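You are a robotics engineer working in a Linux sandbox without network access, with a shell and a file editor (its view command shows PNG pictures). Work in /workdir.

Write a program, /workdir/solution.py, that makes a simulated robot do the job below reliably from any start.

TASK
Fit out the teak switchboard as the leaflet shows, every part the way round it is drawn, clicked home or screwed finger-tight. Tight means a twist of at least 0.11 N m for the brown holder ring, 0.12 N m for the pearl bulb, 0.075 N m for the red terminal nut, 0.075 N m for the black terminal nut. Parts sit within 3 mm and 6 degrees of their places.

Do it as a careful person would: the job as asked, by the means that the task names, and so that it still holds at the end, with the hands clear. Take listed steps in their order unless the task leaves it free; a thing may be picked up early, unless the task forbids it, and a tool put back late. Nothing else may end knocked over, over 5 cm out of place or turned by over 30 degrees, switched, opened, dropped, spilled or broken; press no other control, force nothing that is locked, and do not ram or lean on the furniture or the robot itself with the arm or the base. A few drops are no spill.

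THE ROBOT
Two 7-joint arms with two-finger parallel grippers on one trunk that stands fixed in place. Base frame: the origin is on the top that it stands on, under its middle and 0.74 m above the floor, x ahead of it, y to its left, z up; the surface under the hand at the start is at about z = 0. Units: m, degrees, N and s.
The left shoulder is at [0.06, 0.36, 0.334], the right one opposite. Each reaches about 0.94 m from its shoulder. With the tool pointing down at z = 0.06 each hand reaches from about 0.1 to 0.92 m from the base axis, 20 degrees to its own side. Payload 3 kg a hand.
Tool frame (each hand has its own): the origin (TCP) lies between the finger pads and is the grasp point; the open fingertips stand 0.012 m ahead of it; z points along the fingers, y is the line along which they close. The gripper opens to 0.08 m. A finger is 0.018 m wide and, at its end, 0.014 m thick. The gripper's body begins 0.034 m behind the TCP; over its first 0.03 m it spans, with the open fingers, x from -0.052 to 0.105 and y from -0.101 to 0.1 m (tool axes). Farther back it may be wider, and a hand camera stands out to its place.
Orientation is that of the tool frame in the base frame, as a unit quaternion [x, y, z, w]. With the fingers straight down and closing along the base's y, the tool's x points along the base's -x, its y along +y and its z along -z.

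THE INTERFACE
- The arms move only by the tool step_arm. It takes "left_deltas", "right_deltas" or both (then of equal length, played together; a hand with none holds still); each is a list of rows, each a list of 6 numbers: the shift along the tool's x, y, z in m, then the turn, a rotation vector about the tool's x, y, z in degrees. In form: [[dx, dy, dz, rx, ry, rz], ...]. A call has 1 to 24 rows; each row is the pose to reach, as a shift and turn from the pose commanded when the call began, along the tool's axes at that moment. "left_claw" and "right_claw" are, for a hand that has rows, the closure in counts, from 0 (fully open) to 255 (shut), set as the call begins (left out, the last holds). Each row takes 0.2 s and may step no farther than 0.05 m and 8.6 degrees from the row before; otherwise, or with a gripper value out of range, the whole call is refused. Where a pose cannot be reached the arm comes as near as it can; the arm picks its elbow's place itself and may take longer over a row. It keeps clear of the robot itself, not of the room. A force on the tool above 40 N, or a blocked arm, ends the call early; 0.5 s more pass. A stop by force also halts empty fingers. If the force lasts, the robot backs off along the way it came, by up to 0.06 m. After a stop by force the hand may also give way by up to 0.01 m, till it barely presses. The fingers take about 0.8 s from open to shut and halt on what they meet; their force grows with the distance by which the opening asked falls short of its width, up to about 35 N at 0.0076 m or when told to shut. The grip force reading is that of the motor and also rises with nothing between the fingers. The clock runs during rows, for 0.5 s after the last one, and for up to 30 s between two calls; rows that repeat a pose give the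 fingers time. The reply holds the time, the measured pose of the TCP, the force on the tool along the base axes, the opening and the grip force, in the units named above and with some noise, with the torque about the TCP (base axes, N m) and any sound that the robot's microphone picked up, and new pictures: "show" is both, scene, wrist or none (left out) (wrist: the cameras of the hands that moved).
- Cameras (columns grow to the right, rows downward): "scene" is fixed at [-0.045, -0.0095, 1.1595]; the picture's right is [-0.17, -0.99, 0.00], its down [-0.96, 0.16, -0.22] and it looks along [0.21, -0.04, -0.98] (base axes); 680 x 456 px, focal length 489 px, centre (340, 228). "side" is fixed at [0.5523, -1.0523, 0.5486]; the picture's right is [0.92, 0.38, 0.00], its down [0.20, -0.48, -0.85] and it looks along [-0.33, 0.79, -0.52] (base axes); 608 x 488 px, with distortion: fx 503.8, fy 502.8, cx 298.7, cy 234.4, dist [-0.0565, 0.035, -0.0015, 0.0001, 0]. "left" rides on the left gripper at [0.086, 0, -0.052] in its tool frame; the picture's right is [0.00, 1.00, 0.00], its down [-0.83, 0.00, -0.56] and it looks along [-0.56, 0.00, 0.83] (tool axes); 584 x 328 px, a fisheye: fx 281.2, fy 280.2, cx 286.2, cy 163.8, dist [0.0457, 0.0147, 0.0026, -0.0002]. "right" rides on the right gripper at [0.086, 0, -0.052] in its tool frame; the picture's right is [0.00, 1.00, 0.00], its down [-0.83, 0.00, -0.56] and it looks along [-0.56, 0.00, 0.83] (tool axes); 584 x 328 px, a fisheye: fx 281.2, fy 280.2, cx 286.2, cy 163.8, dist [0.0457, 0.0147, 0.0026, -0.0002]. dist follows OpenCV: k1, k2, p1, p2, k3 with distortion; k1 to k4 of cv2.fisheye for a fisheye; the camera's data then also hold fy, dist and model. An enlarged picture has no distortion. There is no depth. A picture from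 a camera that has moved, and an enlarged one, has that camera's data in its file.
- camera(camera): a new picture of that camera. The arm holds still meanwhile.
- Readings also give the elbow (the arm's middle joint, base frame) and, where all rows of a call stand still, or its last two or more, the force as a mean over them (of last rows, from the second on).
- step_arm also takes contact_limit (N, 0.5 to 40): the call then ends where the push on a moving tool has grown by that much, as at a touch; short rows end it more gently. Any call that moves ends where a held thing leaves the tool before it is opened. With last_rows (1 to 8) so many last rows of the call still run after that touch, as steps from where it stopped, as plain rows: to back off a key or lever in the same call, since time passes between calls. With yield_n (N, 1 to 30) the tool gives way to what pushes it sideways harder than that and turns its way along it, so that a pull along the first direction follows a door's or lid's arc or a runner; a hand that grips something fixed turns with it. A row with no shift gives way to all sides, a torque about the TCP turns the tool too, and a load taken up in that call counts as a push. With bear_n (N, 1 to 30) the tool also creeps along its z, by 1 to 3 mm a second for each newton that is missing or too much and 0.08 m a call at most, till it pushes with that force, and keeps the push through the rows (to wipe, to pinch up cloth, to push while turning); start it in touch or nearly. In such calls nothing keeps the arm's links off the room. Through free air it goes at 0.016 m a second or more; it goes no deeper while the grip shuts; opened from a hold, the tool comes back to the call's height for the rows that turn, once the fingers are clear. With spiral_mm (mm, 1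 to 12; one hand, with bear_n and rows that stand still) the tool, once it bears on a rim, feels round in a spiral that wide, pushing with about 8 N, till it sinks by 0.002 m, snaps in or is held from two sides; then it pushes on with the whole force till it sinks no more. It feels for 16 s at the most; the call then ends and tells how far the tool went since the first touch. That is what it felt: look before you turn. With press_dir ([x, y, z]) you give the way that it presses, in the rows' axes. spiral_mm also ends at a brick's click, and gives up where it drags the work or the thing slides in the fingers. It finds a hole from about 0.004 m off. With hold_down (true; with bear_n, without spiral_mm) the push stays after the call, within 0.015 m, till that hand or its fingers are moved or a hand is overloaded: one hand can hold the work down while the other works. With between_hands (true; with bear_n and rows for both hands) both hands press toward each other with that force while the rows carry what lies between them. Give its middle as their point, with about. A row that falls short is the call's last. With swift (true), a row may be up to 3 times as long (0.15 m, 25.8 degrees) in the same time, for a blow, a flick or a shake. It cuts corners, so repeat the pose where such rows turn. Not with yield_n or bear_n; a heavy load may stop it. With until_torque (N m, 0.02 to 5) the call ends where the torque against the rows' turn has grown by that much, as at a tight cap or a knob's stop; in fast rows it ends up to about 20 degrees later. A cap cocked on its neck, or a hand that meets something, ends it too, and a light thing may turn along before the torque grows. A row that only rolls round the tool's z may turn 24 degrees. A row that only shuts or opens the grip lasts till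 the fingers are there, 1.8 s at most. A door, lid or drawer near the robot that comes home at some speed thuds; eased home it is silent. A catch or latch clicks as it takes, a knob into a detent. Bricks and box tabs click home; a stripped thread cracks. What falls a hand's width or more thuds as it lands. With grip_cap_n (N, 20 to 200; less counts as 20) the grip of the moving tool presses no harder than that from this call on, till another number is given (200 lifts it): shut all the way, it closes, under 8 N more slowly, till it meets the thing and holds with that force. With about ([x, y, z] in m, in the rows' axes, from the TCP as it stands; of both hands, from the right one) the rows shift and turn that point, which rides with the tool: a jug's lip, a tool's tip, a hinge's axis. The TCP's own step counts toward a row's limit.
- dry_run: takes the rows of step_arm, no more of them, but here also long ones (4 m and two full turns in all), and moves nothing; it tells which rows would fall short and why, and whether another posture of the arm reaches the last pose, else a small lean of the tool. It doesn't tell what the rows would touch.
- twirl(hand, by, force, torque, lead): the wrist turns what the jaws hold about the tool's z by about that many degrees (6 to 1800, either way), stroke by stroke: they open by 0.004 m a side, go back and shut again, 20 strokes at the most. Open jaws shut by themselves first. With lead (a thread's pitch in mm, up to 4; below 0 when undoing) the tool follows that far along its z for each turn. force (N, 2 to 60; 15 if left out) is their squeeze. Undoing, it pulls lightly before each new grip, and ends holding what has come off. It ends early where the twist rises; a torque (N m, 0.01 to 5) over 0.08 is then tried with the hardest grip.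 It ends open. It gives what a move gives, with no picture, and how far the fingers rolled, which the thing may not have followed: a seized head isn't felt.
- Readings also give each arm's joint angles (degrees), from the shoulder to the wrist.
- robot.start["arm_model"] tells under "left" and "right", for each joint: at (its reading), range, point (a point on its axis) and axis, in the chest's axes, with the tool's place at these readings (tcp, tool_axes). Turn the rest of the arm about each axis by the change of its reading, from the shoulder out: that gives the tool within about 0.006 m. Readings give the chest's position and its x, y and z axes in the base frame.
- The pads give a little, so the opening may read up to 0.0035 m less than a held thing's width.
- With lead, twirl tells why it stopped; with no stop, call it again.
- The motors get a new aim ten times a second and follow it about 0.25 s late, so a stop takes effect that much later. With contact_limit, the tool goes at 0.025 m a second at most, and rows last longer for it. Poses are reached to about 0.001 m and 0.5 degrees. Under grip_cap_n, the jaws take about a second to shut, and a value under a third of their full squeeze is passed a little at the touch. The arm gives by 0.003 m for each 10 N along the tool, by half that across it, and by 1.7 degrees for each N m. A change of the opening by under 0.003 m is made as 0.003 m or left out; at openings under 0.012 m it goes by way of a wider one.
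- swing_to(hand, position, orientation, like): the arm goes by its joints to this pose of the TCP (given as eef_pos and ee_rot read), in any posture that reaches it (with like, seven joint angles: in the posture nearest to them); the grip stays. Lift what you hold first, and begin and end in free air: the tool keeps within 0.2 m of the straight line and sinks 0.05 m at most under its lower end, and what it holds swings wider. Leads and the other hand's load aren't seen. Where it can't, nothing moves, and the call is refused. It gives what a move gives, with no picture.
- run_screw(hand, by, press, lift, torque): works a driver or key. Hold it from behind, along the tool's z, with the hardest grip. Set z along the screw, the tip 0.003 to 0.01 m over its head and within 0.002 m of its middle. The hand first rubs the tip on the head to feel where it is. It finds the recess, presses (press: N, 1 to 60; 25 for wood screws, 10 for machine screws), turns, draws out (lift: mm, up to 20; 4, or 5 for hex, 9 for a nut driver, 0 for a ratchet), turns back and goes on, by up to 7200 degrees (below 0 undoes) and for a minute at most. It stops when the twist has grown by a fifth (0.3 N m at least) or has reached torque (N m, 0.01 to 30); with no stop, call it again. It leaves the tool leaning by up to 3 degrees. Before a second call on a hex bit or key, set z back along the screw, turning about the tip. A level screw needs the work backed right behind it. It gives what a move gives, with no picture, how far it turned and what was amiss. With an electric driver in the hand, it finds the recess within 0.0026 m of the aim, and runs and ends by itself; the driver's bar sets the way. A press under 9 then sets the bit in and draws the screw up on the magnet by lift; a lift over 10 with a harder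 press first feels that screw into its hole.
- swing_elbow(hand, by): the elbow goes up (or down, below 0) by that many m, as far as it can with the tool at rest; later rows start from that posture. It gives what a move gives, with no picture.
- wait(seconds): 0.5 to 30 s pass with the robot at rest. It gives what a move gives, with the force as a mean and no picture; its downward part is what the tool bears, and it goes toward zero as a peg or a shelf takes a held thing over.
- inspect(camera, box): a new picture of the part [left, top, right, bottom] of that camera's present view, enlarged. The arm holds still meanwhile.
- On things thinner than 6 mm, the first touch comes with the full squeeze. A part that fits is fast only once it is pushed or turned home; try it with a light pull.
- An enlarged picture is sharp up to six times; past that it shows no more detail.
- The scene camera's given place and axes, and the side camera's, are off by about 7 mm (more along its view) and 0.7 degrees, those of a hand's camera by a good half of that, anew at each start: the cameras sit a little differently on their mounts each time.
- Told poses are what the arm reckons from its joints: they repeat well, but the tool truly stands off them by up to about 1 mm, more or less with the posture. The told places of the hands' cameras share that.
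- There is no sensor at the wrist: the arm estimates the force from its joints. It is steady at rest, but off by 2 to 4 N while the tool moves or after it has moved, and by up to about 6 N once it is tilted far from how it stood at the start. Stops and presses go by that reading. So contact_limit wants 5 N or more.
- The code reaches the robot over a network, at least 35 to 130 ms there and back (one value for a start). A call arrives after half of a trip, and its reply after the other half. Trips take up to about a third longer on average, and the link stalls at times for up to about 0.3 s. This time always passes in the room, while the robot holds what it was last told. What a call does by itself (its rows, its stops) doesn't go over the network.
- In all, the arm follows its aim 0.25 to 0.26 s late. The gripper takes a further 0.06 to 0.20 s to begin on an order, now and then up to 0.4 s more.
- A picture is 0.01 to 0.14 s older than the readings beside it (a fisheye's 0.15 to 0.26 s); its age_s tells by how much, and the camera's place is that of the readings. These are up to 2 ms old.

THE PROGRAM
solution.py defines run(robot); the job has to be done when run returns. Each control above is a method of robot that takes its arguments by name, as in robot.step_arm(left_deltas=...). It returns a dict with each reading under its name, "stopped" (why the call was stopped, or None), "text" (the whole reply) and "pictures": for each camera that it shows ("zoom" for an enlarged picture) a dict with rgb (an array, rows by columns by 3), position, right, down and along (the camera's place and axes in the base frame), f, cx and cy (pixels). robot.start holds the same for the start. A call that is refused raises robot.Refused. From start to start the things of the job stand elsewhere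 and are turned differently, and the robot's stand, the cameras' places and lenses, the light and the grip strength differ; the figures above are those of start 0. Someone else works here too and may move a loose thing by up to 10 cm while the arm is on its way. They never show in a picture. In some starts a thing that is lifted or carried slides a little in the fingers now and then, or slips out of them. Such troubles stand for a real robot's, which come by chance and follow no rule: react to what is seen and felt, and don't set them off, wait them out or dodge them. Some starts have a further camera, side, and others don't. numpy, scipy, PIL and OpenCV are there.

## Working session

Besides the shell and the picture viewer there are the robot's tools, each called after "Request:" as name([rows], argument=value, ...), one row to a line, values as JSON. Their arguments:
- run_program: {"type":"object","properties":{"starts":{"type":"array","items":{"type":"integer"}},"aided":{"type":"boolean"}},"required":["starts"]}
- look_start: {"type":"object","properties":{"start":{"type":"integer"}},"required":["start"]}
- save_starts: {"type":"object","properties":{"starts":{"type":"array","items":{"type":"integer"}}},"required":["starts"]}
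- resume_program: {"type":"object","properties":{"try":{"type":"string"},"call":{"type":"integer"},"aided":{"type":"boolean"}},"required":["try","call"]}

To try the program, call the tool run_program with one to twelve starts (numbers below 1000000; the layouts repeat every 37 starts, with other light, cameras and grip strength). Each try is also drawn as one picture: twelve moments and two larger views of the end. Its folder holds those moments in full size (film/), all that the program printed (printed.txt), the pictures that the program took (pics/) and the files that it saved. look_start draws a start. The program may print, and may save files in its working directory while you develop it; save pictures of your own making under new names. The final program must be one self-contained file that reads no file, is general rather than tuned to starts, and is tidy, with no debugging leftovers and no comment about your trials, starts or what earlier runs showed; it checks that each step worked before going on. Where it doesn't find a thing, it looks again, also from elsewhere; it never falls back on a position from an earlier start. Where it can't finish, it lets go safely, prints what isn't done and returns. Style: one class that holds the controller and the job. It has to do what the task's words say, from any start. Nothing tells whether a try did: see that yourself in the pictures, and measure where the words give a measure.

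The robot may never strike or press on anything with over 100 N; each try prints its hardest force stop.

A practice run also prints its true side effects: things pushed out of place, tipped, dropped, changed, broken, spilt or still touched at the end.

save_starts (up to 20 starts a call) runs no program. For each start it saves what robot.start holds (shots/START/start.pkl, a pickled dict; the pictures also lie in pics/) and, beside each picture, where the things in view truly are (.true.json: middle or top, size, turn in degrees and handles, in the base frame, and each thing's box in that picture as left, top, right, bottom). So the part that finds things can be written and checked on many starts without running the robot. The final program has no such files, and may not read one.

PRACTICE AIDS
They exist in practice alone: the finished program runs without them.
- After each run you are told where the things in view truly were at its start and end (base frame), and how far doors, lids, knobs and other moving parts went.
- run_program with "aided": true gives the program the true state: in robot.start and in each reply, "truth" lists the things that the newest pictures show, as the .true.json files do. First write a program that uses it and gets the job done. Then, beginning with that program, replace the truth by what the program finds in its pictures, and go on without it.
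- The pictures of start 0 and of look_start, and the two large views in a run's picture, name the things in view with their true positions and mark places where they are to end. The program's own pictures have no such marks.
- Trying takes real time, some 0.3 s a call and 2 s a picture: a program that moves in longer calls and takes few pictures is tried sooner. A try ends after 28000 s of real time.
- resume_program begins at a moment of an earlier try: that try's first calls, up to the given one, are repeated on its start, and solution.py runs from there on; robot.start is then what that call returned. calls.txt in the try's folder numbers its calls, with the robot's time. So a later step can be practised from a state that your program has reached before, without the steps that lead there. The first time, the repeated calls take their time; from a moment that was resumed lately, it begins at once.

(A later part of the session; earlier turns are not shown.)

Request:
run_program(starts=[11], aided=true)

```text
start 11: the program ran to its end; ended at 59 s after 218 calls; force stops 0; side effects: none; picture: runs/020_start11/film.png
truly, at the start (base frame, m): red switch module middle [0.232, 0.31, 0.018], turned -81.0 degrees; white switch module middle [0.182, 0.114, 0.018], turned 38.0 degrees; green switch module middle [0.645, 0.332, 0.018], turned 7.0 degrees; speed regulator middle [0.504, -0.19, 0.022], turned -53.0 degrees; black regulator knob middle [0.468, -0.29, 0.008], turned -70.0 degrees; three-pin outlet module middle [0.186, -0.235, 0.017], turned -113.0 degrees; yellow plug-in tester middle [0.336, -0.434, 0.02], turned 128.0 degrees; orange pilot light middle [0.284, 0.375, 0.019], turned -53.0 degrees; blue pilot light middle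 [0.557, 0.245, 0.019], turned 96.0 degrees; porcelain fuse carrier middle [0.277, 0.222, 0.018], turned -16.0 degrees; porcelain fuse carrier middle [0.239, -0.019, 0.018], turned -148.0 degrees; brown holder ring middle [0.37, 0.256, 0.008], turned 153.0 degrees; pearl bulb middle [0.442, 0.164, 0.037], turned 61.0 degrees; red terminal nut middle [0.299, -0.225, 0.008], turned 99.0 degrees; black terminal nut middle [0.534, -0.314, 0.008], turned -101.0 degrees; grey test capacitor middle [0.464, -0.349, 0.025], turned 95.0 degrees
truly, at the end (base frame, m): red switch module middle [0.232, 0.31, 0.018], turned -81.0 degrees; white switch module middle [0.182, 0.114, 0.018], turned 38.0 degrees; green switch module middle [0.645, 0.332, 0.018], turned 7.0 degrees; speed regulator middle [0.504, -0.19, 0.022], turned -53.0 degrees; black regulator knob middle [0.468, -0.29, 0.008], turned -70.0 degrees; three-pin outlet module middle [0.186, -0.235, 0.017], turned -113.0 degrees; yellow plug-in tester middle [0.336, -0.434, 0.02], turned 128.0 degrees; orange pilot light middle [0.284, 0.375, 0.019], turned -53.0 degrees; blue pilot light middle [0.557, 0.245, 0.019], turned 96.0 degrees; porcelain fuse carrier middle [0.277, 0.222, 0.018], turned -16.0 degrees; porcelain fuse carrier middle [0.239, -0.019, 0.018], turned -148.0 degrees; brown holder ring middle [0.37, 0.256, 0.008], turned 153.0 degrees; pearl bulb middle [0.442, 0.164, 0.037], turned 61.0 degrees; red terminal nut middle [0.299, -0.225, 0.008], turned 99.0 degrees; black terminal nut middle [0.534, -0.314, 0.008], turned -101.0 degrees; grey test capacitor middle [0.464, -0.349, 0.025], turned 95.0 degrees
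(65, 0.33, 26) 0 [-62 -23  -1 132   0  96   0]
0.03   -   -  | 19b 15o | 20b 16o | 18b 16o | 15b 18b | 33b 20b | 33b 33b |
0.12   -   -  | 24o 23o | 19o 20o | 18o 18o | 17o 17o | 32b 32b | 33b 33b |
(65, 0.47, 12) 0 [-61  -7  -3 118   0  81   0]
0.03   -   -  | 19b 16o | 20b 16o | 18b 15o | 15b 18b | 33b 20b | 33b 33b |
0.12   -   -  | 24o 23o | 20o 19o | 18o 18o | 16o 16o | 32b 32b | 33b 33b |
(65, 0.4, 0) 0.2 [-62 -24  -2 107  -1  97   1]
0.03   -   -  | 20b 15o | 20b 16o | 18b 16o | 15b 18b | 33b 20b | 33b 33b |
0.12   -   -  | 24o 23o | 19o 20o | 18o 18o | 17o 17o | 32b 32b | 33b 33b |
(90, 0.33, 26) 0 [-73 -23 -14 132  -3  96   4]
0.03   -   -  | 20b 16o | 20b 16o | 18b 15b | 15b 18b | 33b 20b | 33b 33b |
0.12   -   -  | 23o 22o | 19o 19o | 18o 18o | 15o 15o | 32b 32b | 33b 33b |
(90, 0.42, 12) 0 [-72 -17 -15 127  -4  81   4]
0.03   -   -  | 19b 16o | 20b 16o | 18b 15b | 15b 18b | 33b 20b | 33b 33b |
0.12   -   -  | 23o 22o | 19o 19o | 18o 18o | 15o 15o | 32b 32b | 33b 33b |
(90, 0.4, 0) 0.2 [-73 -25 -12 107  -5  97   5]
0.03   -   -  | 19b 16o | 20b 16o | 18b 15b | 15b 18b | 33b 20b | 33b 33b |
0.12   -   -  | 23o 23o | 19o 19o | 18o 18o | 15o 15o | 32b 32b | 33b 33b |
(120, 0.4, 0) 0.1 [-117  -28   -2  125   -1   83    1]
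0.03   -   -  | 20b 15o | 20b 15b | 18b 15b | 15b 18b | 33b 20b | 33b 33b |
0.12   -   -  | 18o 19o | 16o 15o | 15o 14o | 13o 15o | 32b 32b | 33b 33b |
```

```bash
cd /workdir; wc -l src/*; cat build.sh
```

```text
  170 src/a_geometry.py
  211 src/b_shapes.py
  167 src/c_edges.py
   86 src/d_board.py
  232 src/d_parts.py
   50 src/e_arm.py
  117 src/f_room.py
  168 src/g_plans.py
  643 src/h_robot.py
 1844 total
#!/bin/sh
# build.sh [extra files]: src/*.py (+ dev harness) -> solution.py
cd /workdir; python - "$@" <<'P'
import glob,sys
open('solution.py','w').write('\n\n\n'.join(open(f).read().strip('\n') for f in sorted(glob.glob('src/*.py'))+sys.argv[1:])+'\n')
P
python -m py_compile solution.py && wc -l solution.py
```

```bash
cd /workdir; cat src/a_geometry.py src/b_shapes.py
```

```text
"""Fit out the test switchboard with two arms.

Lengths are metres and angles degrees, except in the shape tables, which are in millimetres.
Poses are 4 x 4 matrices. The board's frame has its origin in the middle of its face plate,
x along the row of switches, y toward the leaflet and z up. A part's frame has its origin under
its foot and the board's axes when it sits the way round that the leaflet draws it.
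"""
import contextlib
import itertools
import re
from types import SimpleNamespace as Record

import cv2
import numpy as np
from scipy.optimize import linear_sum_assignment
from scipy.spatial import ConvexHull
from scipy.spatial.transform import Rotation

MM = 0.001
HANDS = ("left", "right")


def amended(record, **changes):
    return Record(**{**vars(record), **changes})


# ---------------------------------------------------------------- poses

def shift(x=0.0, y=0.0, z=0.0):
    pose = np.eye(4)
    pose[:3, 3] = x, y, z
    return pose


def turn(x=0.0, y=0.0, z=0.0):
    """The turn about a rotation vector given in degrees."""
    pose = np.eye(4)
    pose[:3, :3] = cv2.Rodrigues(np.radians([float(x), float(y), float(z)]))[0]
    return pose


def inverse(pose):
    back = np.eye(4)
    back[:3, :3] = pose[:3, :3].T
    back[:3, 3] = -pose[:3, 3] @ pose[:3, :3]
    return back


def carry(pose, points):
    return np.asarray(points) @ pose[:3, :3].T + pose[:3, 3]


def carry_each(poses, points):
    return points @ poses[:, :3, :3].transpose(0, 2, 1) + poses[:, None, :3, 3]


def apart(pose, other):
    """The distance and the angle between two poses."""
    difference = pose - other
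    chord = np.linalg.norm(difference[..., :3, :3], axis=(-1, -2)) / np.sqrt(8)
    return np.linalg.norm(difference[..., :3, 3], axis=-1), 2 * np.degrees(np.arcsin(np.minimum(chord, 1)))


def close(pose, other, distance, angle):
    gap, swing = apart(pose, other)
    return gap < distance and swing < angle


def rotation_vector(pose):
    return Rotation.from_matrix(pose[:3, :3]).as_rotvec(degrees=True)


def heading(pose):
    return np.degrees(np.arctan2(pose[1, 0], pose[0, 0]))


def lean(pose):
    """The angle between a frame's z axis and the vertical."""
    return np.degrees(np.arccos(np.clip(pose[2, 2], -1, 1)))


def wrap(angle, period=360.0):
    return (angle + period / 2) % period - period / 2


def unit(vectors):
    vectors = np.asarray(vectors, float)
    return vectors / (np.linalg.norm(vectors, axis=-1, keepdims=True) + 1e-12)


def about(point, motion):
    """A motion whose turn is centred on the given point."""
    return shift(*point) @ motion @ shift(*-np.asarray(point))


# ---------------------------------------------------------------- shapes

def section(z, width, length=None, radius=None, at=(0, 0)):
    """Corners of a level outline: a circle, or a rectangle with rounded corners."""
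    if length is None:
        length, radius = width, width / 2
    radius = radius or 0.0
    steps = 1 if radius == 0 else 3 if radius < 2.2 else 5 if radius < 6 else 9
    corners = []
    for quarter, (sx, sy) in enumerate(((1, 1), (-1, 1), (-1, -1), (1, -1))):
        for angle in np.radians(90 * quarter + np.linspace(0, 90, steps)):
            corners.append((at[0] + sx * (width / 2 - radius) + radius * np.cos(angle),
                            at[1] + sy * (length / 2 - radius) + radius * np.sin(angle), z))
    corners = np.array(corners) * MM
    return corners[np.linalg.norm(corners - np.roll(corners, 1, 0), axis=1) > 1e-7]


def solid(colour, *sections):
    """The convex body spanned by some outlines."""
    corners = np.vstack(sections)
    planes = np.unique(ConvexHull(corners).equations.round(6), axis=0)
    middle = (corners.min(0) + corners.max(0)) / 2
    return Record(colour=colour, corners=corners, planes=planes, middle=middle,
                  radius=np.linalg.norm(corners - middle, axis=1).max())


def prism(colour, bottom, top, width, length=None, radius=None, at=(0, 0)):
    return solid(colour, section(bottom, width, length, radius, at), section(top, width, length, radius, at))


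def pillow(colour, bottom, top, width, length, radius):
    """A box with all its edges rounded."""
    sections = []
    for angle in np.radians((0, 45, 90)):
        inset, rise = radius * (1 - np.cos(angle)), radius * (1 - np.sin(angle))
        for z in (bottom + rise, top - rise):
            sections.append(section(z, width - 2 * inset, length - 2 * inset, round(radius - inset, 6)))
    return solid(colour, *sections)


def lathe(colour, *profile, at=(0, 0)):
    """A round body from pairs of height and diameter."""
    return solid(colour, *(section(z, diameter, at=at) for z, diameter in profile))


def mark(colour, corners):
    """An outline that shows on an upper face; its colour, if any, fills it."""
    return Record(colour=colour, corners=corners)


def shape(solids, marks=(), **facts):
    corners = np.vstack([body.corners for body in solids])
    middle = (corners.min(0) + corners.max(0)) / 2
    return Record(solids=list(solids), marks=list(marks), corners=corners, middle=middle,
                  radius=np.linalg.norm(corners - middle, axis=1).max(), **facts)


def pierce(starts, rays, body, grow=0.0):
    """The shares of their length at which rays enter and leave a convex body; a miss leaves first."""
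    outside = starts @ body.planes[:, :3].T + body.planes[:, 3] - grow
    slope = rays @ body.planes[:, :3].T
    slope[np.abs(slope) < 1e-12] = 1e-12
    crossing = -outside / slope
    return np.where(slope < 0, crossing, 0).max(-1, initial=0), np.where(slope > 0, crossing, 1).min(-1, initial=1)


def skin(solids, spacing):
    """Points spread over the surfaces of some bodies."""
    points = []
    for body in solids:
        low, high = body.corners.min(0), body.corners.max(0)
        grid = np.array(list(itertools.product(*map(np.linspace, low, high, 2 + ((high - low) // spacing).astype(int)))))
        rays = grid[((grid == low) | (grid == high)).any(1)] - body.middle
        points.append(body.middle + rays * pierce(body.middle, rays, body)[1][:, None])
    return np.vstack(points)
# ---------------------------------------------------------------- the things of the job

UPRIGHT = np.eye(4)


def pinch(height, width, across=None):
    """A hold on a part: the pads' height on it, its width there and the closing line's heading.

    A round part has no heading: it can be held any way round. Each frame has the closing line for its y axis.
    """
    headings = range(0, 360, 15) if across is None else (across, across + 180)
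    return Record(frames=np.array([shift(z=height * MM) @ turn(z=angle - 90) for angle in headings]),
                  width=width * MM, flat=across is not None)


def endwise(corners):
    """The hold between the foot and the top of a part that lies on its side."""
    bottom, top = corners[:, 2].min(), corners[:, 2].max()
    middle = shift(*corners[corners[:, 2] == bottom, :2].mean(0), (bottom + top) / 2)
    return Record(frames=np.array([middle @ turn(x=90), middle @ turn(x=-90)]), width=top - bottom, flat=False)


def grounded(form, pose, level=0.0):
    """The pose raised or lowered till the shape touches a level."""
    return shift(z=level - carry(pose, form.corners)[:, 2].min()) @ pose


def part(colour, solids, marks=(), *, stands=0, lies=90, holds=(), spare_holds=(),
         period, alike=None, ink=(), ink_sign=1):
    """A loose part, known by its colour; it leans by `stands` on its foot and by `lies` on its side.

    holds suit fitting it and spare_holds moving it about. It looks the same after a turn by
    `period` (0: any turn), its outline after a turn by `alike`; the ink spots, lighter
    (ink_sign 1) or darker (-1) than their face, tell those turns apart.
    """
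    spots = skin([body for body in solids if body.colour == colour], 5 * MM)
    for patch in marks:
        if patch.colour == "open":
            spots = spots[np.linalg.norm(spots[:, :2], axis=1) > patch.corners[:, 0].max()]
    form = shape(solids, marks, colour=colour, spots=spots[::1 + len(spots) // 120], heart=spots.mean(0),
                 holds=list(holds), spare_holds=list(spare_holds), period=period,
                 alike=period if alike is None else alike, ink=np.array(ink) * MM, ink_sign=ink_sign)
    form.spare_holds.append(endwise(form.corners))
    sides = [turn(x=lies) @ turn(z=angle) for angle in range(0, form.alike or 90, 90)]
    form.attitudes = [grounded(form, pose) for pose in (turn(x=stands), *sides, turn(x=180))]
    form.leanings = [grounded(form, turn(x=angle) @ side) for side in sides for angle in (-55, -30, 40)]
    return form


def switch_module(colour):
    rocker = [solid(colour, MM * np.array([(x, end * y, z) for x in (-8.6, 8.6)
                                           for y, z in ((0, 32), (17, 32), (0, 33.1), (17, 35.2))]))
              for end in (1, -1)]
    return part(colour, [prism("slate", 0, 24, 20.6, 40.6), pillow(colour, 24, 33, 24.6, 44.6, 1.3), *rocker],
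                lies=85, holds=[pinch(35, 44.6, 90)], period=180,
                spare_holds=[pinch(31, 44.6, 90), pinch(31, 24.6, 0), pinch(10, 40.6, 90), pinch(10, 20.6, 0)])


def square_module(solids, marks, ink):
    return part("white", [prism("slate", 0, 24, 40.6, 40.6), *solids], marks, lies=85,
                holds=[pinch(35, 44.6, 90), pinch(35, 44.6, 0)], period=360, alike=90, ink=ink, ink_sign=-1,
                spare_holds=[pinch(z, width, across) for z, width in ((31, 44.6), (10, 40.6)) for across in (0, 90)])


def pilot_light(colour):
    return part(colour, [prism("black", 0, 23, 15.6), prism("grey", 23, 26, 20.8),
                         lathe(colour, (26, 18), (34.3, 18), (37.4, 12.2))],
                lies=84, holds=[pinch(33.4, 20.8)], spare_holds=[pinch(29, 20.8), pinch(10, 15.6)], period=0)


def terminal_nut(colour):
    return part(colour, [lathe(colour, (0, 16), (12.8, 16), (15, 9))],
                holds=[pinch(12, 16)], spare_holds=[pinch(12, 16), pinch(3, 16)], period=0)


def capacitor(colour, diameter, height):
    return part(colour, [lathe(colour, (0, diameter), (height - 1, diameter), (height, diameter - 2))],
                [mark("olive", section(height + 0.2, diameter - 4))],
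                holds=[pinch(height - 12, diameter)], spare_holds=[pinch(height - 15, diameter), pinch(15, diameter)],
                period=180, alike=0, ink=[(x, y, height + 0.4) for x in np.linspace(-1.8, 1.8, 7) for y in (-4, 4)])


def blot(x, y, z, half):
    return [(x + dx, y + dy, z) for dx in np.linspace(-half, half, 7) for dy in np.linspace(-half, half, 7)]


PINS = (((0, 11), 7, 1), ((9.5, -11), 5, 6), ((-9.5, -11), 5, 6))        # place, diameter, height of the tip

SHAPES = {
    "red switch": switch_module("red"),
    "white switch": switch_module("white"),
    "green switch": switch_module("green"),
    "regulator": square_module(
        [pillow("white", 24, 33, 44.6, 44.6, 1.3), prism("grey", 33, 42.6, 6)], [],
        [spot for angle in np.radians(np.linspace(-45, 225, 6))
         for spot in blot(16 * np.cos(angle), 16 * np.sin(angle), 33, 2.2)]),
    "outlet": square_module(
        [prism("white", 24, 33, 44.6, 44.6)],
        [mark(None, section(33, 44.6, 44.6))] + [mark("black", section(33, size + 0.9, at=at)) for at, size, _ in PINS],
        [spot for at, _, _ in PINS for spot in blot(*at, 33, 1.8)]),
    "fuse carrier": part(
        "white", [prism("grey", 0, 16, 14.8, 44.8), pillow("white", 16, 20, 23, 54, 1), pillow("white", 16, 36, 13, 40, 2.4)],
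        holds=[pinch(32, 13, 0), pinch(32, 40, 90)], period=180,
        spare_holds=[pinch(34, 13, 0), pinch(34, 40, 90), pinch(18, 54, 90), pinch(18, 23, 0)]),
    "orange pilot light": pilot_light("orange"),
    "blue pilot light": pilot_light("blue"),
    "red nut": terminal_nut("red"),
    "black nut": terminal_nut("black"),
    "grey capacitor": capacitor("grey", 27, 50),
    "blue capacitor": capacitor("blue", 30, 56),
    "knob": part(
        "black", [lathe("black", (0, 24), (14.8, 24), (16.2, 21.6))],
        holds=[pinch(12.5, 24, 22.5 + 45 * flat) for flat in range(4)], spare_holds=[pinch(12.5, 24), pinch(3.5, 24)],
        period=360, alike=0, ink=[(x, y, 16.4) for x in (-0.4, 0, 0.4) for y in np.linspace(3, 9.5, 8)]),
    "tester": part(
        "yellow", [pillow("yellow", 20.4, 44.4, 40, 40, 4.2)]
        + [lathe("brass", (tip, size - 2), (tip + 1, size), (20.4, size), at=at) for at, size, tip in PINS],
        holds=[pinch(34, 40, 0), pinch(34, 40, 90)], spare_holds=[pinch(32.4, 40, 0), pinch(32.4, 40, 90)],
        stands=12.8, period=360, ink=[spot for x in (-11.3, 0, 11.3) for spot in blot(x, 7.7, 44.4, 2)], ink_sign=-1),
    "holder ring": part(
        "brown", [lathe("brown", (0, 49), (15, 49), (16, 47))], [mark("open", section(16, 38.5))],
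        holds=[pinch(12, 49)], spare_holds=[pinch(12, 49), pinch(4, 49)], period=0),
    "bulb": part(
        "white", [lathe("grey", (0, 11), (6.3, 26), (24.4, 26)), lathe("white", (24.4, 26), (34, 28.4)),
                  lathe("white", *[(50.8 + 22.5 * np.sin(a), 45 * np.cos(a)) for a in np.radians(np.arange(-48, 90, 12))])],
        lies=78, holds=[pinch(50.8, 45)], spare_holds=[pinch(50.8, 45)], period=0),
    "square rest": part("wood", [prism("wood", 0, 24, 46, 46)],
                        [mark(None, section(24, 46, 46)), mark("open", section(24, 32, 32))], period=90),
    "round rest": part("wood", [prism("wood", 0, 24, 48)],
                       [mark(None, section(24, 48)), mark("open", section(24, 28))], period=0),
}


def seat(kind, x, y, z, mouth, **thread):
    """Where a part belongs on the board: its foot's place, and the height at which the foot enters.

    A thread has a pitch (mm), a length over which the part is turned, and a finger-tight torque (N m).
    """
    return Record(kind=kind, pose=shift(x * MM, y * MM, z * MM), depth=(mouth - z) * MM,
                  thread=Record(**thread) if thread else None)


# In the order of the leaflet's steps.
SEATS = (
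    seat("red switch", -75, -40, -24, 0),
    seat("white switch", -37, -40, -24, 0),
    seat("green switch", 1, -40, -24, 0),

    seat("regulator", 52, -40, -24, 0),
    seat("outlet", 118, -40, -24, 0),

    seat("fuse carrier", -128, 36, 0, 16),
    seat("fuse carrier", -84, 36, 0, 16),
    seat("orange pilot light", -141, -40, -23, 0),
    seat("blue pilot light", -108, -40, -23, 0),

    seat("red nut", 52, 56, 6.3, 16, pitch=0.8, length=5 * MM, torque=0.12),
    seat("black nut", 52, 18, 6.3, 16, pitch=0.8, length=5 * MM, torque=0.12),
    seat("grey capacitor", 97, 36, 0, 14),
    seat("blue capacitor", 137, 36, 0, 14),

    seat("tester", 118, -40, -11.4, 8),
    seat("knob", 52, -40, 10, 19),

    seat("holder ring", -12, 36, 9.2, 34, pitch=2.0, length=6 * MM, torque=0.2),
    seat("bulb", -12, 36, 9.5, 34, pitch=3.6, length=9.5 * MM, torque=0.2),
)

BOARD_HEIGHT = 41.8 * MM
OPENINGS = ([section(0, 16.2, at=(x, -40)) for x in (-141, -108)]
            + [section(0, 21.6, 41.6, at=(x, -40)) for x in (-75, -37, 1)]
            + [section(0, 41.6, 41.6, at=(x, -40)) for x in (52, 118)])
BOARD = shape(
    [prism(None, -42, 0, 320, 160), prism(None, -42, -36, 354, 22),
     prism("white", 0, 6, 60, at=(-12, 36)), prism("brass", 6, 34, 37, at=(-12, 36)),
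     prism("grey", 0, 14, 33.8, at=(97, 36)), prism("grey", 0, 14, 36.8, at=(137, 36))]
    + [prism("white", 0, 15.7, 26.5, 56.6, at=(x, 36)) for x in (-128, -84)]
    + [prism("grey", 0, 6, 18, at=(52, y)) for y in (18, 56)] + [prism("brass", 6, 15, 5, at=(52, y)) for y in (18, 56)],
    [mark(None, corners) for corners in (
        section(0, 320, 160), *OPENINGS, *(section(0.2, 18, 5, at=(x, -12.5)) for x in (-141, -108, -75, 1)),
        *(section(15.7, *size, at=(x, 36)) for x in (-128, -84) for size in ((16.1, 45.9), (26.5, 56.6))),
        section(32.7, 27.7, at=(-12, 36)), section(14, 29.5, at=(97, 36)), section(14, 32.5, at=(137, 36)),
        section(14, 33.8, at=(97, 36)), section(14, 36.8, at=(137, 36)))])

TABLE = prism(None, -60, -42, 1160, 800, at=(0, 20))
BESIDE_TABLE = [prism(None, -42, 110, 600, 900, at=(x, 20)) for x in (-940, 940)]      # room for other people's things

# The leaflet's frame has its origin in the middle of its lower edge; y points away from the reader.
LEAFLET_SHEET = MM * np.array([(210, 128.5, 232), (-210, 128.5, 232), (-210, 0, 4), (210, 0, 4)])
LEAFLET = shape([solid(None, LEAFLET_SHEET - (0, 0, MM), section(0, 420, 260, at=(0, 130)))], [mark(None, LEAFLET_SHEET)])
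BEHIND_LEAFLET = prism(None, 0, 1500, 3000, 500, at=(0, 490))

# The robot: what stands on the table in the base frame, and a hand in its tool frame.
TRUNK = [prism(None, 0, 40, 90), prism(None, 0, 115, 120, 50, at=(-25, 0)), prism(None, 0, 1500, 300, 40, at=(-145, 0))]
ARM_FOOT = [lathe(None, (0, 150), (110, 130)), prism(None, 0, 120, 130, 170, at=(-90, 0)), prism(None, 0, 420, 128),
            solid(None, MM * np.array([(x, side * y, z) for x, y in ((22, 75), (2, 96), (-140, 72))
                                       for side in (1, -1) for z in (0, 16)]))]
PALM = [solid(None, section(-34, 38, 202, 8), section(-95, 63, 206, 12), section(-126, 63, 206, 12)),
        prism(None, -92, -45, 26, 38, at=(-40, 0)),
        solid(None, MM * np.array([(x, y, z) for y in (-16, 16) for x, z in ((76, -59), (96, -45), (106, -61), (86, -75))])),
        solid(None, MM * np.array([(x, y, z) for y in (-6, 6) for x, z in ((30, -98), (30, -84), (86, -72), (86, -58))])),
        prism(None, -290, -100, 100)]
PAD_AHEAD = 3 * MM                      # the middle of the pads lies this far ahead of the tool's origin


def fingers(opening):
    """Both fingers at an opening given in metres."""
    return [solid(None, *(section(z, width, outer - inner, at=(0, side * (opening / MM + inner + outer) / 2))
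                          for z, width, inner, outer in piece))
            for side in (1, -1)
            for piece in (((12, 18, 0, 12), (-6, 18, 0, 18)), ((-6, 18, 5, 18), (-24, 21, 10, 26), (-38, 21, 8, 27)))]
```

```bash
cd /workdir; cat src/e_arm.py src/f_room.py
```

```text
# ---------------------------------------------------------------- the arms

DOWN = turn(y=180)                      # the tool pointing down, its camera toward the robot


def read_arm(model, chest):
    """An arm's joints in the base frame."""
    tool = shift(*(np.array(model["tcp"]) + chest))
    tool[:3, :3] = Rotation.from_matrix(np.transpose(model["tool_axes"])).as_matrix()
    points = np.array(model["point"]) + chest
    return Record(at=np.array(model["at"]), limits=np.array(model["range"]), points=points,
                  axes=unit(model["axis"]), tool=tool, shoulder=points[0], sense=np.sign(model["axis"][0][2]))


def forward(arm, joints):
    """Tool poses, joint points and joint axes for rows of joint angles."""
    angles = np.radians(np.atleast_2d(joints) - arm.at)
    chain = np.tile(np.eye(4), (len(angles), 1, 1))
    points, axes = [], []
    for point, axis, angle in zip(arm.points, arm.axes, angles.T):
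        points.append(chain[:, :3, :3] @ point + chain[:, :3, 3])
        axes.append(chain[:, :3, :3] @ axis)
        cross = np.cross(np.eye(3), axis)
        link = np.tile(np.eye(4), (len(angles), 1, 1))
        link[:, :3, :3] += np.sin(angle)[:, None, None] * cross + (1 - np.cos(angle))[:, None, None] * (cross @ cross)
        link[:, :3, 3] = point - link[:, :3, :3] @ point
        chain = chain @ link
    return chain @ arm.tool, np.stack(points, 1), np.stack(axes, 1)


def solve_arm(arm, tools):
    """Joint angles with the elbow up for each tool pose, and whether they reach it."""
    flange = tools[:, :3, 3] - 0.2 * tools[:, :3, 2] - arm.shoulder
    azimuth = np.degrees(np.arctan2(flange[:, 1], flange[:, 0]))
    roll = np.degrees(np.arctan2(-tools[:, 0, 1] - tools[:, 1, 0], tools[:, 1, 1] - tools[:, 0, 0]))
    joints = np.tile([0.0, 20.0, 0.0, 125.0, 0.0, 40.0, 0.0], (len(tools), 1))
    middle = arm.limits[6].mean()
    joints[:, 0] = arm.sense * azimuth
    joints[:, 6] = middle + wrap(arm.sense * (azimuth - roll) - middle)
    for step in range(16):
        reached, points, axes = forward(arm, joints)
        error = np.hstack([tools[:, :3, 3] - reached[:, :3, 3],
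                           0.15 * np.cross(reached[:, :3, :3], tools[:, :3, :3], axis=1).sum(2)])
        slopes = np.concatenate([np.cross(axes, reached[:, None, :3, 3] - points), 0.3 * axes], 2)
        upright = np.diag([0, 0, 0.004, 0, 0.001, 0, 0]) * (step < 11)
        pull = slopes @ error[:, :, None] - (np.radians(joints) @ upright)[:, :, None]
        change = np.degrees(np.linalg.solve(slopes @ slopes.transpose(0, 2, 1) + upright + 1e-4 * np.eye(7), pull))[..., 0]
        change *= 25 / np.maximum(25, np.abs(change).max(1, keepdims=True))
        joints = np.clip(joints + change, *arm.limits.T)
    return joints, np.linalg.norm(error, axis=1) < 1 * MM
# ---------------------------------------------------------------- room for the hands

CELL = 2 * MM
MAP_CORNER, MAP_CELLS = np.array([-0.4, -1.1]), np.array([800, 1100])
MARGINS = (1, 3, 6, 11)                 # in cells
BALL = unit([spot for spot in itertools.product((-1, 0, 1), (-1, 0, 1), (-1, 0)) if any(spot)])


def cell_of(points):
    return np.clip(((points[..., :2] - MAP_CORNER) / CELL).astype(int), 0, MAP_CELLS - 1)


def pile_up(relief, solids, pose, grow=0.0):
    """Raise a map of heights to the tops of some bodies, grown all round by a length."""
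    back = inverse(pose)
    for body in solids:
        corners = carry(pose, body.corners)
        (top, left), (bottom, right) = cell_of(corners.min(0) - grow), cell_of(corners.max(0) + grow) + 1
        spots = MAP_CORNER + CELL * (np.mgrid[top:bottom, left:right].reshape(2, -1).T + 0.5)
        enter, leave = pierce(carry(back, np.column_stack([spots, np.full(len(spots), 2)])), -2 * back[:3, 2], body, grow)
        window = relief[top:bottom, left:right]
        window[:] = np.maximum(window, np.where(enter < leave, 2 - 2 * enter, 0).reshape(window.shape))


def widen(relief):
    """The map with everything on it grown sideways by each of the margins."""
    layers = []
    for cells in range(1, MARGINS[-1] + 1):
        relief = cv2.dilate(relief, cv2.getStructuringElement(cv2.MORPH_CROSS if cells % 2 else cv2.MORPH_RECT, (3, 3)))
        if cells in MARGINS:
            layers.append(relief)
    return np.stack(layers, -1)


def headroom(layers, points):
    """For rows of points, how far the lowest lies above each layer of the map."""
    cells = cell_of(points)
    return (points[..., 2:].astype(np.float32) - layers[cells[..., 0], cells[..., 1]]).min(-2)


PALM_SKIN = np.vstack([skin(PALM[:-1], 14 * MM), skin(PALM[-1:], 30 * MM)])
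PALM_CORNERS = np.vstack([body.corners for body in PALM[1:3]] + [PALM[0].corners[4:36:9]])
FINGER_SKIN = skin(fingers(MM), 7 * MM)


def finger_skin(tools, openings):
    """Points on the fingers for rows of tool poses and openings."""
    spread = np.sign(FINGER_SKIN) * (0, 0.5, 0) * (np.reshape(openings, (-1, 1, 1)) - MM)
    return carry_each(tools, FINGER_SKIN + spread)


def arm_skin(arm, joints, tools):
    """Points on the palm, the wrist and the forearm for rows of postures."""
    _, points, axes = forward(arm, joints)
    elbow, wrist, side = points[:, 3], points[:, 5], 0.06 * axes[:, 5]
    centres = np.stack([wrist + side, wrist - side, wrist, 0.75 * wrist + 0.25 * elbow, (wrist + elbow) / 2], 1)
    balls = (centres[:, :, None] + 0.06 * BALL).reshape(len(tools), centres.shape[1] * len(BALL), 3)
    return np.concatenate([carry_each(tools, PALM_SKIN), balls], 1)


def slack(arm, joints):
    """How many degrees postures keep from where the arm would begin to swing its elbow aside."""
    reserve = np.array([(20, 20), (10, 10), (20, 20), (30, 3), (20, 20), (8, 20), (29, 29)])
    return np.minimum(joints - arm.limits[:, 0] - reserve[:, 0], arm.limits[:, 1] - reserve[:, 1] - joints).min(1)


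def way_out(tools):
    """The direction in which hands leave a grasp: up between the fingers or, if they lean far, straight back."""
    up = unit((0, 0, 1) - tools[..., 2:3, 1] * tools[..., :3, 1])
    return np.where(tools[..., 2:3, 2] < -0.87, up, -tools[..., :3, 2])


def withdrawn(tools, distance):
    tools = tools.copy()
    tools[..., :3, 3] += distance * way_out(tools)
    return tools


def between(start, goal, shares):
    """Poses on the straight way from one pose to another."""
    swing = rotation_vector(inverse(start) @ goal)
    return np.array([shift(*share * (goal - start)[:3, 3]) @ start @ turn(*share * swing) for share in shares])


def paced(poses, stride):
    """As many of the closely spaced poses of a way as make rows of at most one stride."""
    distances, angles = apart(poses[:-1], poses[1:])
    way = np.r_[0, np.cumsum(np.maximum(distances / stride, angles / 7.5) + 1e-6)]
    places = np.interp(np.linspace(0, way[-1], int(way[-1] + 0.98) + 1)[1:], way, np.arange(len(poses)) - 1e-9)
    return [between(poses[int(place)], poses[int(place) + 1], [place % 1])[0] for place in places]


def routes(room, hand, start, goal, opening, cargo, floor):
    """Lists of rows that take a hand up, over everything and down to a pose; cargo holds points on its load."""
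    arm = room.arms[hand]
    open_air = arm.shoulder * (1, 0.6, 0) + (0.42, 0, 0)

    def raised(pose, level, plumb):
        way = np.array([0, 0, 1]) if plumb else way_out(pose)
        return shift(*way * max(0, level - pose[2, 3]) / max(way[2], 0.3)) @ pose

    for margin, detour, plumb in itertools.product((3, 1, 0), (0, 0.12), (False, True)):
        for rise in np.arange(0, 0.34, 0.03):
            level = max(floor, min(start[2, 3], goal[2, 3])) + rise
            first, last = raised(start, level, plumb), raised(goal, level, plumb)
            ends = np.array([shift(*detour * unit((open_air - pose[:3, 3])[:2])) @ pose for pose in (first, last)])
            swing = forward(arm, np.linspace(*solve_arm(arm, ends)[0], 40))[0]
            swing[:, 2, 3] = np.linspace(*ends[:, 2, 3], len(swing))
            shares = np.linspace(0, 1, 6)
            way = np.vstack([between(first, ends[0], shares), swing[1:-1], between(ends[1], last, shares)])
            joints, reached = solve_arm(arm, way)
            points = np.concatenate([arm_skin(arm, joints, way), finger_skin(way, opening), carry_each(way, cargo)], 1)
            if (reached.all() or margin == 0) and headroom(room.layers, points)[:, margin].min() > 0.025:
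                ramps = np.vstack([between(start, first, shares[1:]), between(goal, last, shares[1:])])
                if plumb or headroom(room.layers, arm_skin(arm, solve_arm(arm, ramps)[0], ramps))[:, 0].min() > 0:
                    yield paced(np.array([start, first]), 0.035) + paced(way, 0.044) + paced(np.array([last, goal]), 0.025)
                break
```

```bash
cd /workdir; cat src/g_plans.py
```

```text
# ---------------------------------------------------------------- choosing how to hold a part

HOVER = 0.09                            # the hand looks at a part from this far above its grasp
PICK_GAP, SEAT_GAP = 5.5 * MM, 3.5 * MM  # room between each open finger and the part
PALM_GAPS = MM * np.array([3, 3, 7, 10])  # the height that the rest of a hand keeps over each layer of the map
STROKE = 160                            # how far the wrist turns a thread at a time
# Ever finer searches for a way to lift a part: the fingers' gap, the step of the tilt, the offsets and the skews.
SEARCHES = ((PICK_GAP, 9, (0,), ((0, 0),)),
            (SEAT_GAP, 3, (-1, -0.5, 0, 0.5, 1), ((0, 0),)),
            (SEAT_GAP, 3, (-1, 0, 1), tuple(itertools.product((-8, 0, 8), (-7, 0, 7)))))
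FINGER_CORNERS = np.vstack([body.corners for body in fingers(0.02)])


def effort(room, hand, tools, openings, roll_weight):
    """How awkward each pose of a hand is, by the room about it and the arm's posture; infinite if it can't be."""
    arm, costs = room.arms[hand], np.full(len(tools), np.inf)
    tips = headroom(room.layers, finger_skin(tools, openings)) < 1.2 * MM
    clear = ~tips[:, 0]
    tools, both = tools[clear], np.vstack([tools[clear], withdrawn(tools[clear], HOVER)])
    if clear.any():
        joints, reached = solve_arm(arm, both)
        spare = np.minimum(*np.split(np.where(reached, slack(arm, joints), -1), 2))
        body = np.minimum(*np.split(headroom(room.layers, arm_skin(arm, joints, both)), 2)) < PALM_GAPS
        cost = (tips[clear] @ (0, 1.5, 0.4, 0.1) + body @ (0, 0, 1.5, 0.5) + np.maximum(12 - spare, 0) / 8
                + roll_weight * np.abs(joints[:len(tools), 6] - arm.limits[6].mean()) / 400
                + np.linalg.norm(tools[:, :2, 3] - arm.shoulder[:2], axis=1) ** 2
                + 2 * (1 + tools[:, 2, 2]) + 4 * np.abs(tools[:, 2, 1]))
        for snag in room.snags[hand]:
            gap, swing = apart(tools, snag)
            cost += 6 * np.maximum(1 - gap / 0.03 - swing / 50, 0)
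        costs[clear] = np.where((spare < 0) | body[:, 1], np.inf, cost)
    return costs


def efforts(room, ways, poses, roll_weight=1):
    """The cost of each way to hold a part (rows) with the effort of doing so at each of its poses (columns)."""
    tools = np.array(poses)[None] @ np.reshape([way.grasp for way in ways], (-1, 1, 4, 4))
    openings = np.array([[way.opening] * len(poses) for way in ways])
    costs = np.full(tools.shape[:2], np.inf)
    for hand in {way.hand for way in ways}:
        hopeful = (np.array([[way.hand == hand] for way in ways]) & (tools[..., 2, 2] < -0.4) & (np.abs(tools[..., 2, 1]) < 0.6)
                   & (np.linalg.norm(tools[..., :2, 3] - room.arms[hand].shoulder[:2], axis=-1) < 0.92))
        for distance in (0, 0.02, 0.04, 0.06):
            corners = carry_each(withdrawn(tools[hopeful], distance), PALM_CORNERS)
            hopeful[hopeful] = headroom(room.layers, corners)[:, 1] > PALM_GAPS[1]
        if hopeful.any():
            cases, back = np.unique(np.column_stack([tools[hopeful].reshape(-1, 16), openings[hopeful]]).round(6),
                                    axis=0, return_inverse=True)
            costs[hopeful] = np.concatenate([effort(room, hand, some[:, :16].reshape(-1, 4, 4), some[:, 16], roll_weight)
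                                             for some in np.array_split(cases, 1 + len(cases) // 100)])[back.ravel()]
    return costs + np.reshape([way.cost for way in ways], (-1, 1))


def ways_to_hold(grasps, width, gap, cost):
    """With either hand, each of some poses of the tool in a part's frame."""
    return [Record(hand=hand, grasp=grasp, width=width, opening=width + 2 * gap, cost=cost, goal=None)
            for grasp in grasps for hand in HANDS]


def ranked(ways):
    return sorted((way for way in ways if np.isfinite(way.cost)), key=lambda way: way.cost)


def possible(room, ways, pose):
    """Those of the ways that can take a part in a pose, the cheapest first; strain is their cost so far."""
    costs = efforts(room, ways, [pose]).ravel()
    return ranked(amended(way, cost=cost, strain=cost) for way, cost in zip(ways, costs) if cost < np.inf)


def ways_to_fit(room, seat):
    """The ways to hold a part that take it to its seat; each one's goal is the part's pose on the board."""
    form = SHAPES[seat.kind]
    ways = [way for hold in form.holds
            for way in ways_to_hold(hold.frames @ DOWN @ shift(z=-PAD_AHEAD), hold.width, SEAT_GAP, 0)]
    goals = np.array([seat.pose @ turn(z=angle) for angle in range(0, 360, form.period or 15)])
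    poses = shift(z=1.5 * MM) @ room.board @ goals
    costs = efforts(room, ways, poses)
    if seat.thread:
        costs += efforts(room, ways, poses @ turn(z=-STROKE / 2), roll_weight=30) / 2
    ways = ranked(amended(way, goal=goals[row.argmin()], cost=row.min()) for way, row in zip(ways, costs))
    return [amended(way, opening=way.width + 2 * PICK_GAP, cost=way.cost - ways[0].cost) for way in ways]


def dip(tools, level=0.0):
    """How far hands have to rise for their fingers to clear a level."""
    return np.maximum(0, level + 2 * MM - tools[..., 2, 3] - (tools[..., 2, :3] @ FINGER_CORNERS.T).min(-1))


def ways_to_lift(form, pose, gap, step, offsets, skews):
    """The ways to take a part that rests in a pose.

    The tool tilts about the closing line in steps; the pads may sit off the middle by some shares of
    their play, and the closing line may be skewed by some pairs of a slope and a turn.
    """
    tilts = np.array([turn(y=tilt) @ shift(z=-PAD_AHEAD) for tilt in range(0, 360, step)])
    corners, ways = carry(pose, form.corners), []
    for rank, hold in enumerate(form.spare_holds):
        for frame, offset, (slope, twist) in itertools.product(pose @ hold.frames, offsets, skews):
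            along = unit(np.cross(frame[:3, 1], (0, 0, 1)))
            play = 0.42 * np.ptp(corners @ along) if hold.flat else 5.5 * MM
            tools = shift(*offset * play * along) @ about(frame[:3, 3], turn(*slope * along) @ turn(z=twist)) @ frame @ tilts
            rises = dip(tools, corners[:, 2].min() + hold.width / 2 * abs(tools[0, 2, 1]))
            tools[:, 2, 3] += rises
            depths = (tools[:, :3, 2] * tools[:, :3, 3]).sum(1) - (tools[:, :3, 2] @ corners.T).min(1)
            tools = tools[(tools[:, 2, 2] < -0.4) & (rises < 8 * MM) & (depths < 30 * MM)]
            ways += ways_to_hold(inverse(pose) @ tools, hold.width, gap,
                                 0.2 * rank + abs(offset) + (abs(slope) + abs(twist)) / 7)
    return ways


def ways_to_leave(form, ways, stance):
    """Those of the ways that can leave a part in a stance; a squat part may tip the last bit by itself.

    Their grasps become the tool's pose over the spot, and their goals the part's.
    """
    squat = form.middle[2] < 0.01
    for way in ways:
        for tip in (0, -9, 9, -18, 18) if squat else (0,):
            goal = grounded(form, stance @ way.grasp @ turn(y=tip) @ inverse(way.grasp))
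            fall = dip(goal @ way.grasp)
            tool = shift(z=fall) @ goal @ way.grasp
            if tool[2, 2] < -0.4 and fall < (3 if squat else 0.5) * MM and carry(tool, PALM_CORNERS)[:, 2].min() > PALM_GAPS[1]:
                yield amended(way, grasp=tool, goal=shift(z=fall) @ goal, taken=way,
                              cost=way.cost + abs(tip) / 9 + 3 * (1 + tool[2, 2]))
                break


def free_spots(room):
    """Places on the table with room about them, the best first."""
    clear = CELL * cv2.distanceTransform(np.uint8(room.layers[..., 0] <= 0), cv2.DIST_L2, 3)
    grid = carry(room.board, np.mgrid[-0.48:0.48:0.015, -0.28:0.2:0.015, -BOARD_HEIGHT:0].reshape(3, -1).T)
    widths = clear[tuple(cell_of(grid).T)]
    reaches = np.array([np.linalg.norm((grid - arm.shoulder)[:, :2], axis=1) for arm in room.arms.values()])
    spots = []
    for index in np.argsort(0.1 * np.abs(reaches - 0.48).min(0) - np.minimum(widths, 0.08)):
        if widths[index] > 0.04 and all(np.linalg.norm(grid[index] - spot) > 0.06 for spot in spots):
            spots.append(grid[index])
    return spots


def ways_to_move(room, thing, ways, rests):
    """Those of the ways that move a thing to where it is easier to fit, the best first, each with its place there.

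    It is stood on its foot if that goes well, else laid so that it can be stood up next.
    """
    form, moves = SHAPES[thing.kind], []
    stand, spots = form.attitudes[0], [*rests, *free_spots(room)]
    for stance in form.attitudes:
        leaves = {}
        for way in ranked(itertools.islice(ways_to_leave(form, ways, stance), 150)):
            leaves.setdefault((way.hand, round(way.grasp[2, 0], 1)), []).append(way)
        if not leaves or (moves and moves[0].cost < 8):
            continue
        nexts = ways_to_fit(room, thing.seat) if stance is stand else [
            amended(way.taken, cost=way.cost + 3)
            for way in ways_to_leave(form, ways_to_lift(form, stance, *SEARCHES[0]), stand)]
        firsts = [amended(alike[0], cost=0) for alike in leaves.values()]
        places, costs = [], []
        for rank, spot in enumerate(spots):
            turned = np.array([shift(*spot) @ turn(z=angle) for angle in range(0, 360, 30)])
            onward = efforts(room, nexts, turned @ stance).min(0, initial=100)
            costs.append(efforts(room, firsts, turned) + onward + 0.1 * rank - 4 * (rank < len(rests)))
            places.extend(turned)
            if sum(cost.min() < 100 for cost in costs) > 4:
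                break
        moves = ranked(moves + [amended(way.taken, cost=way.cost + row.min(), place=places[row.argmin()] @ way.goal)
                                for alike, row in zip(leaves.values(), np.hstack(costs)) for way in alike])
    return moves
```

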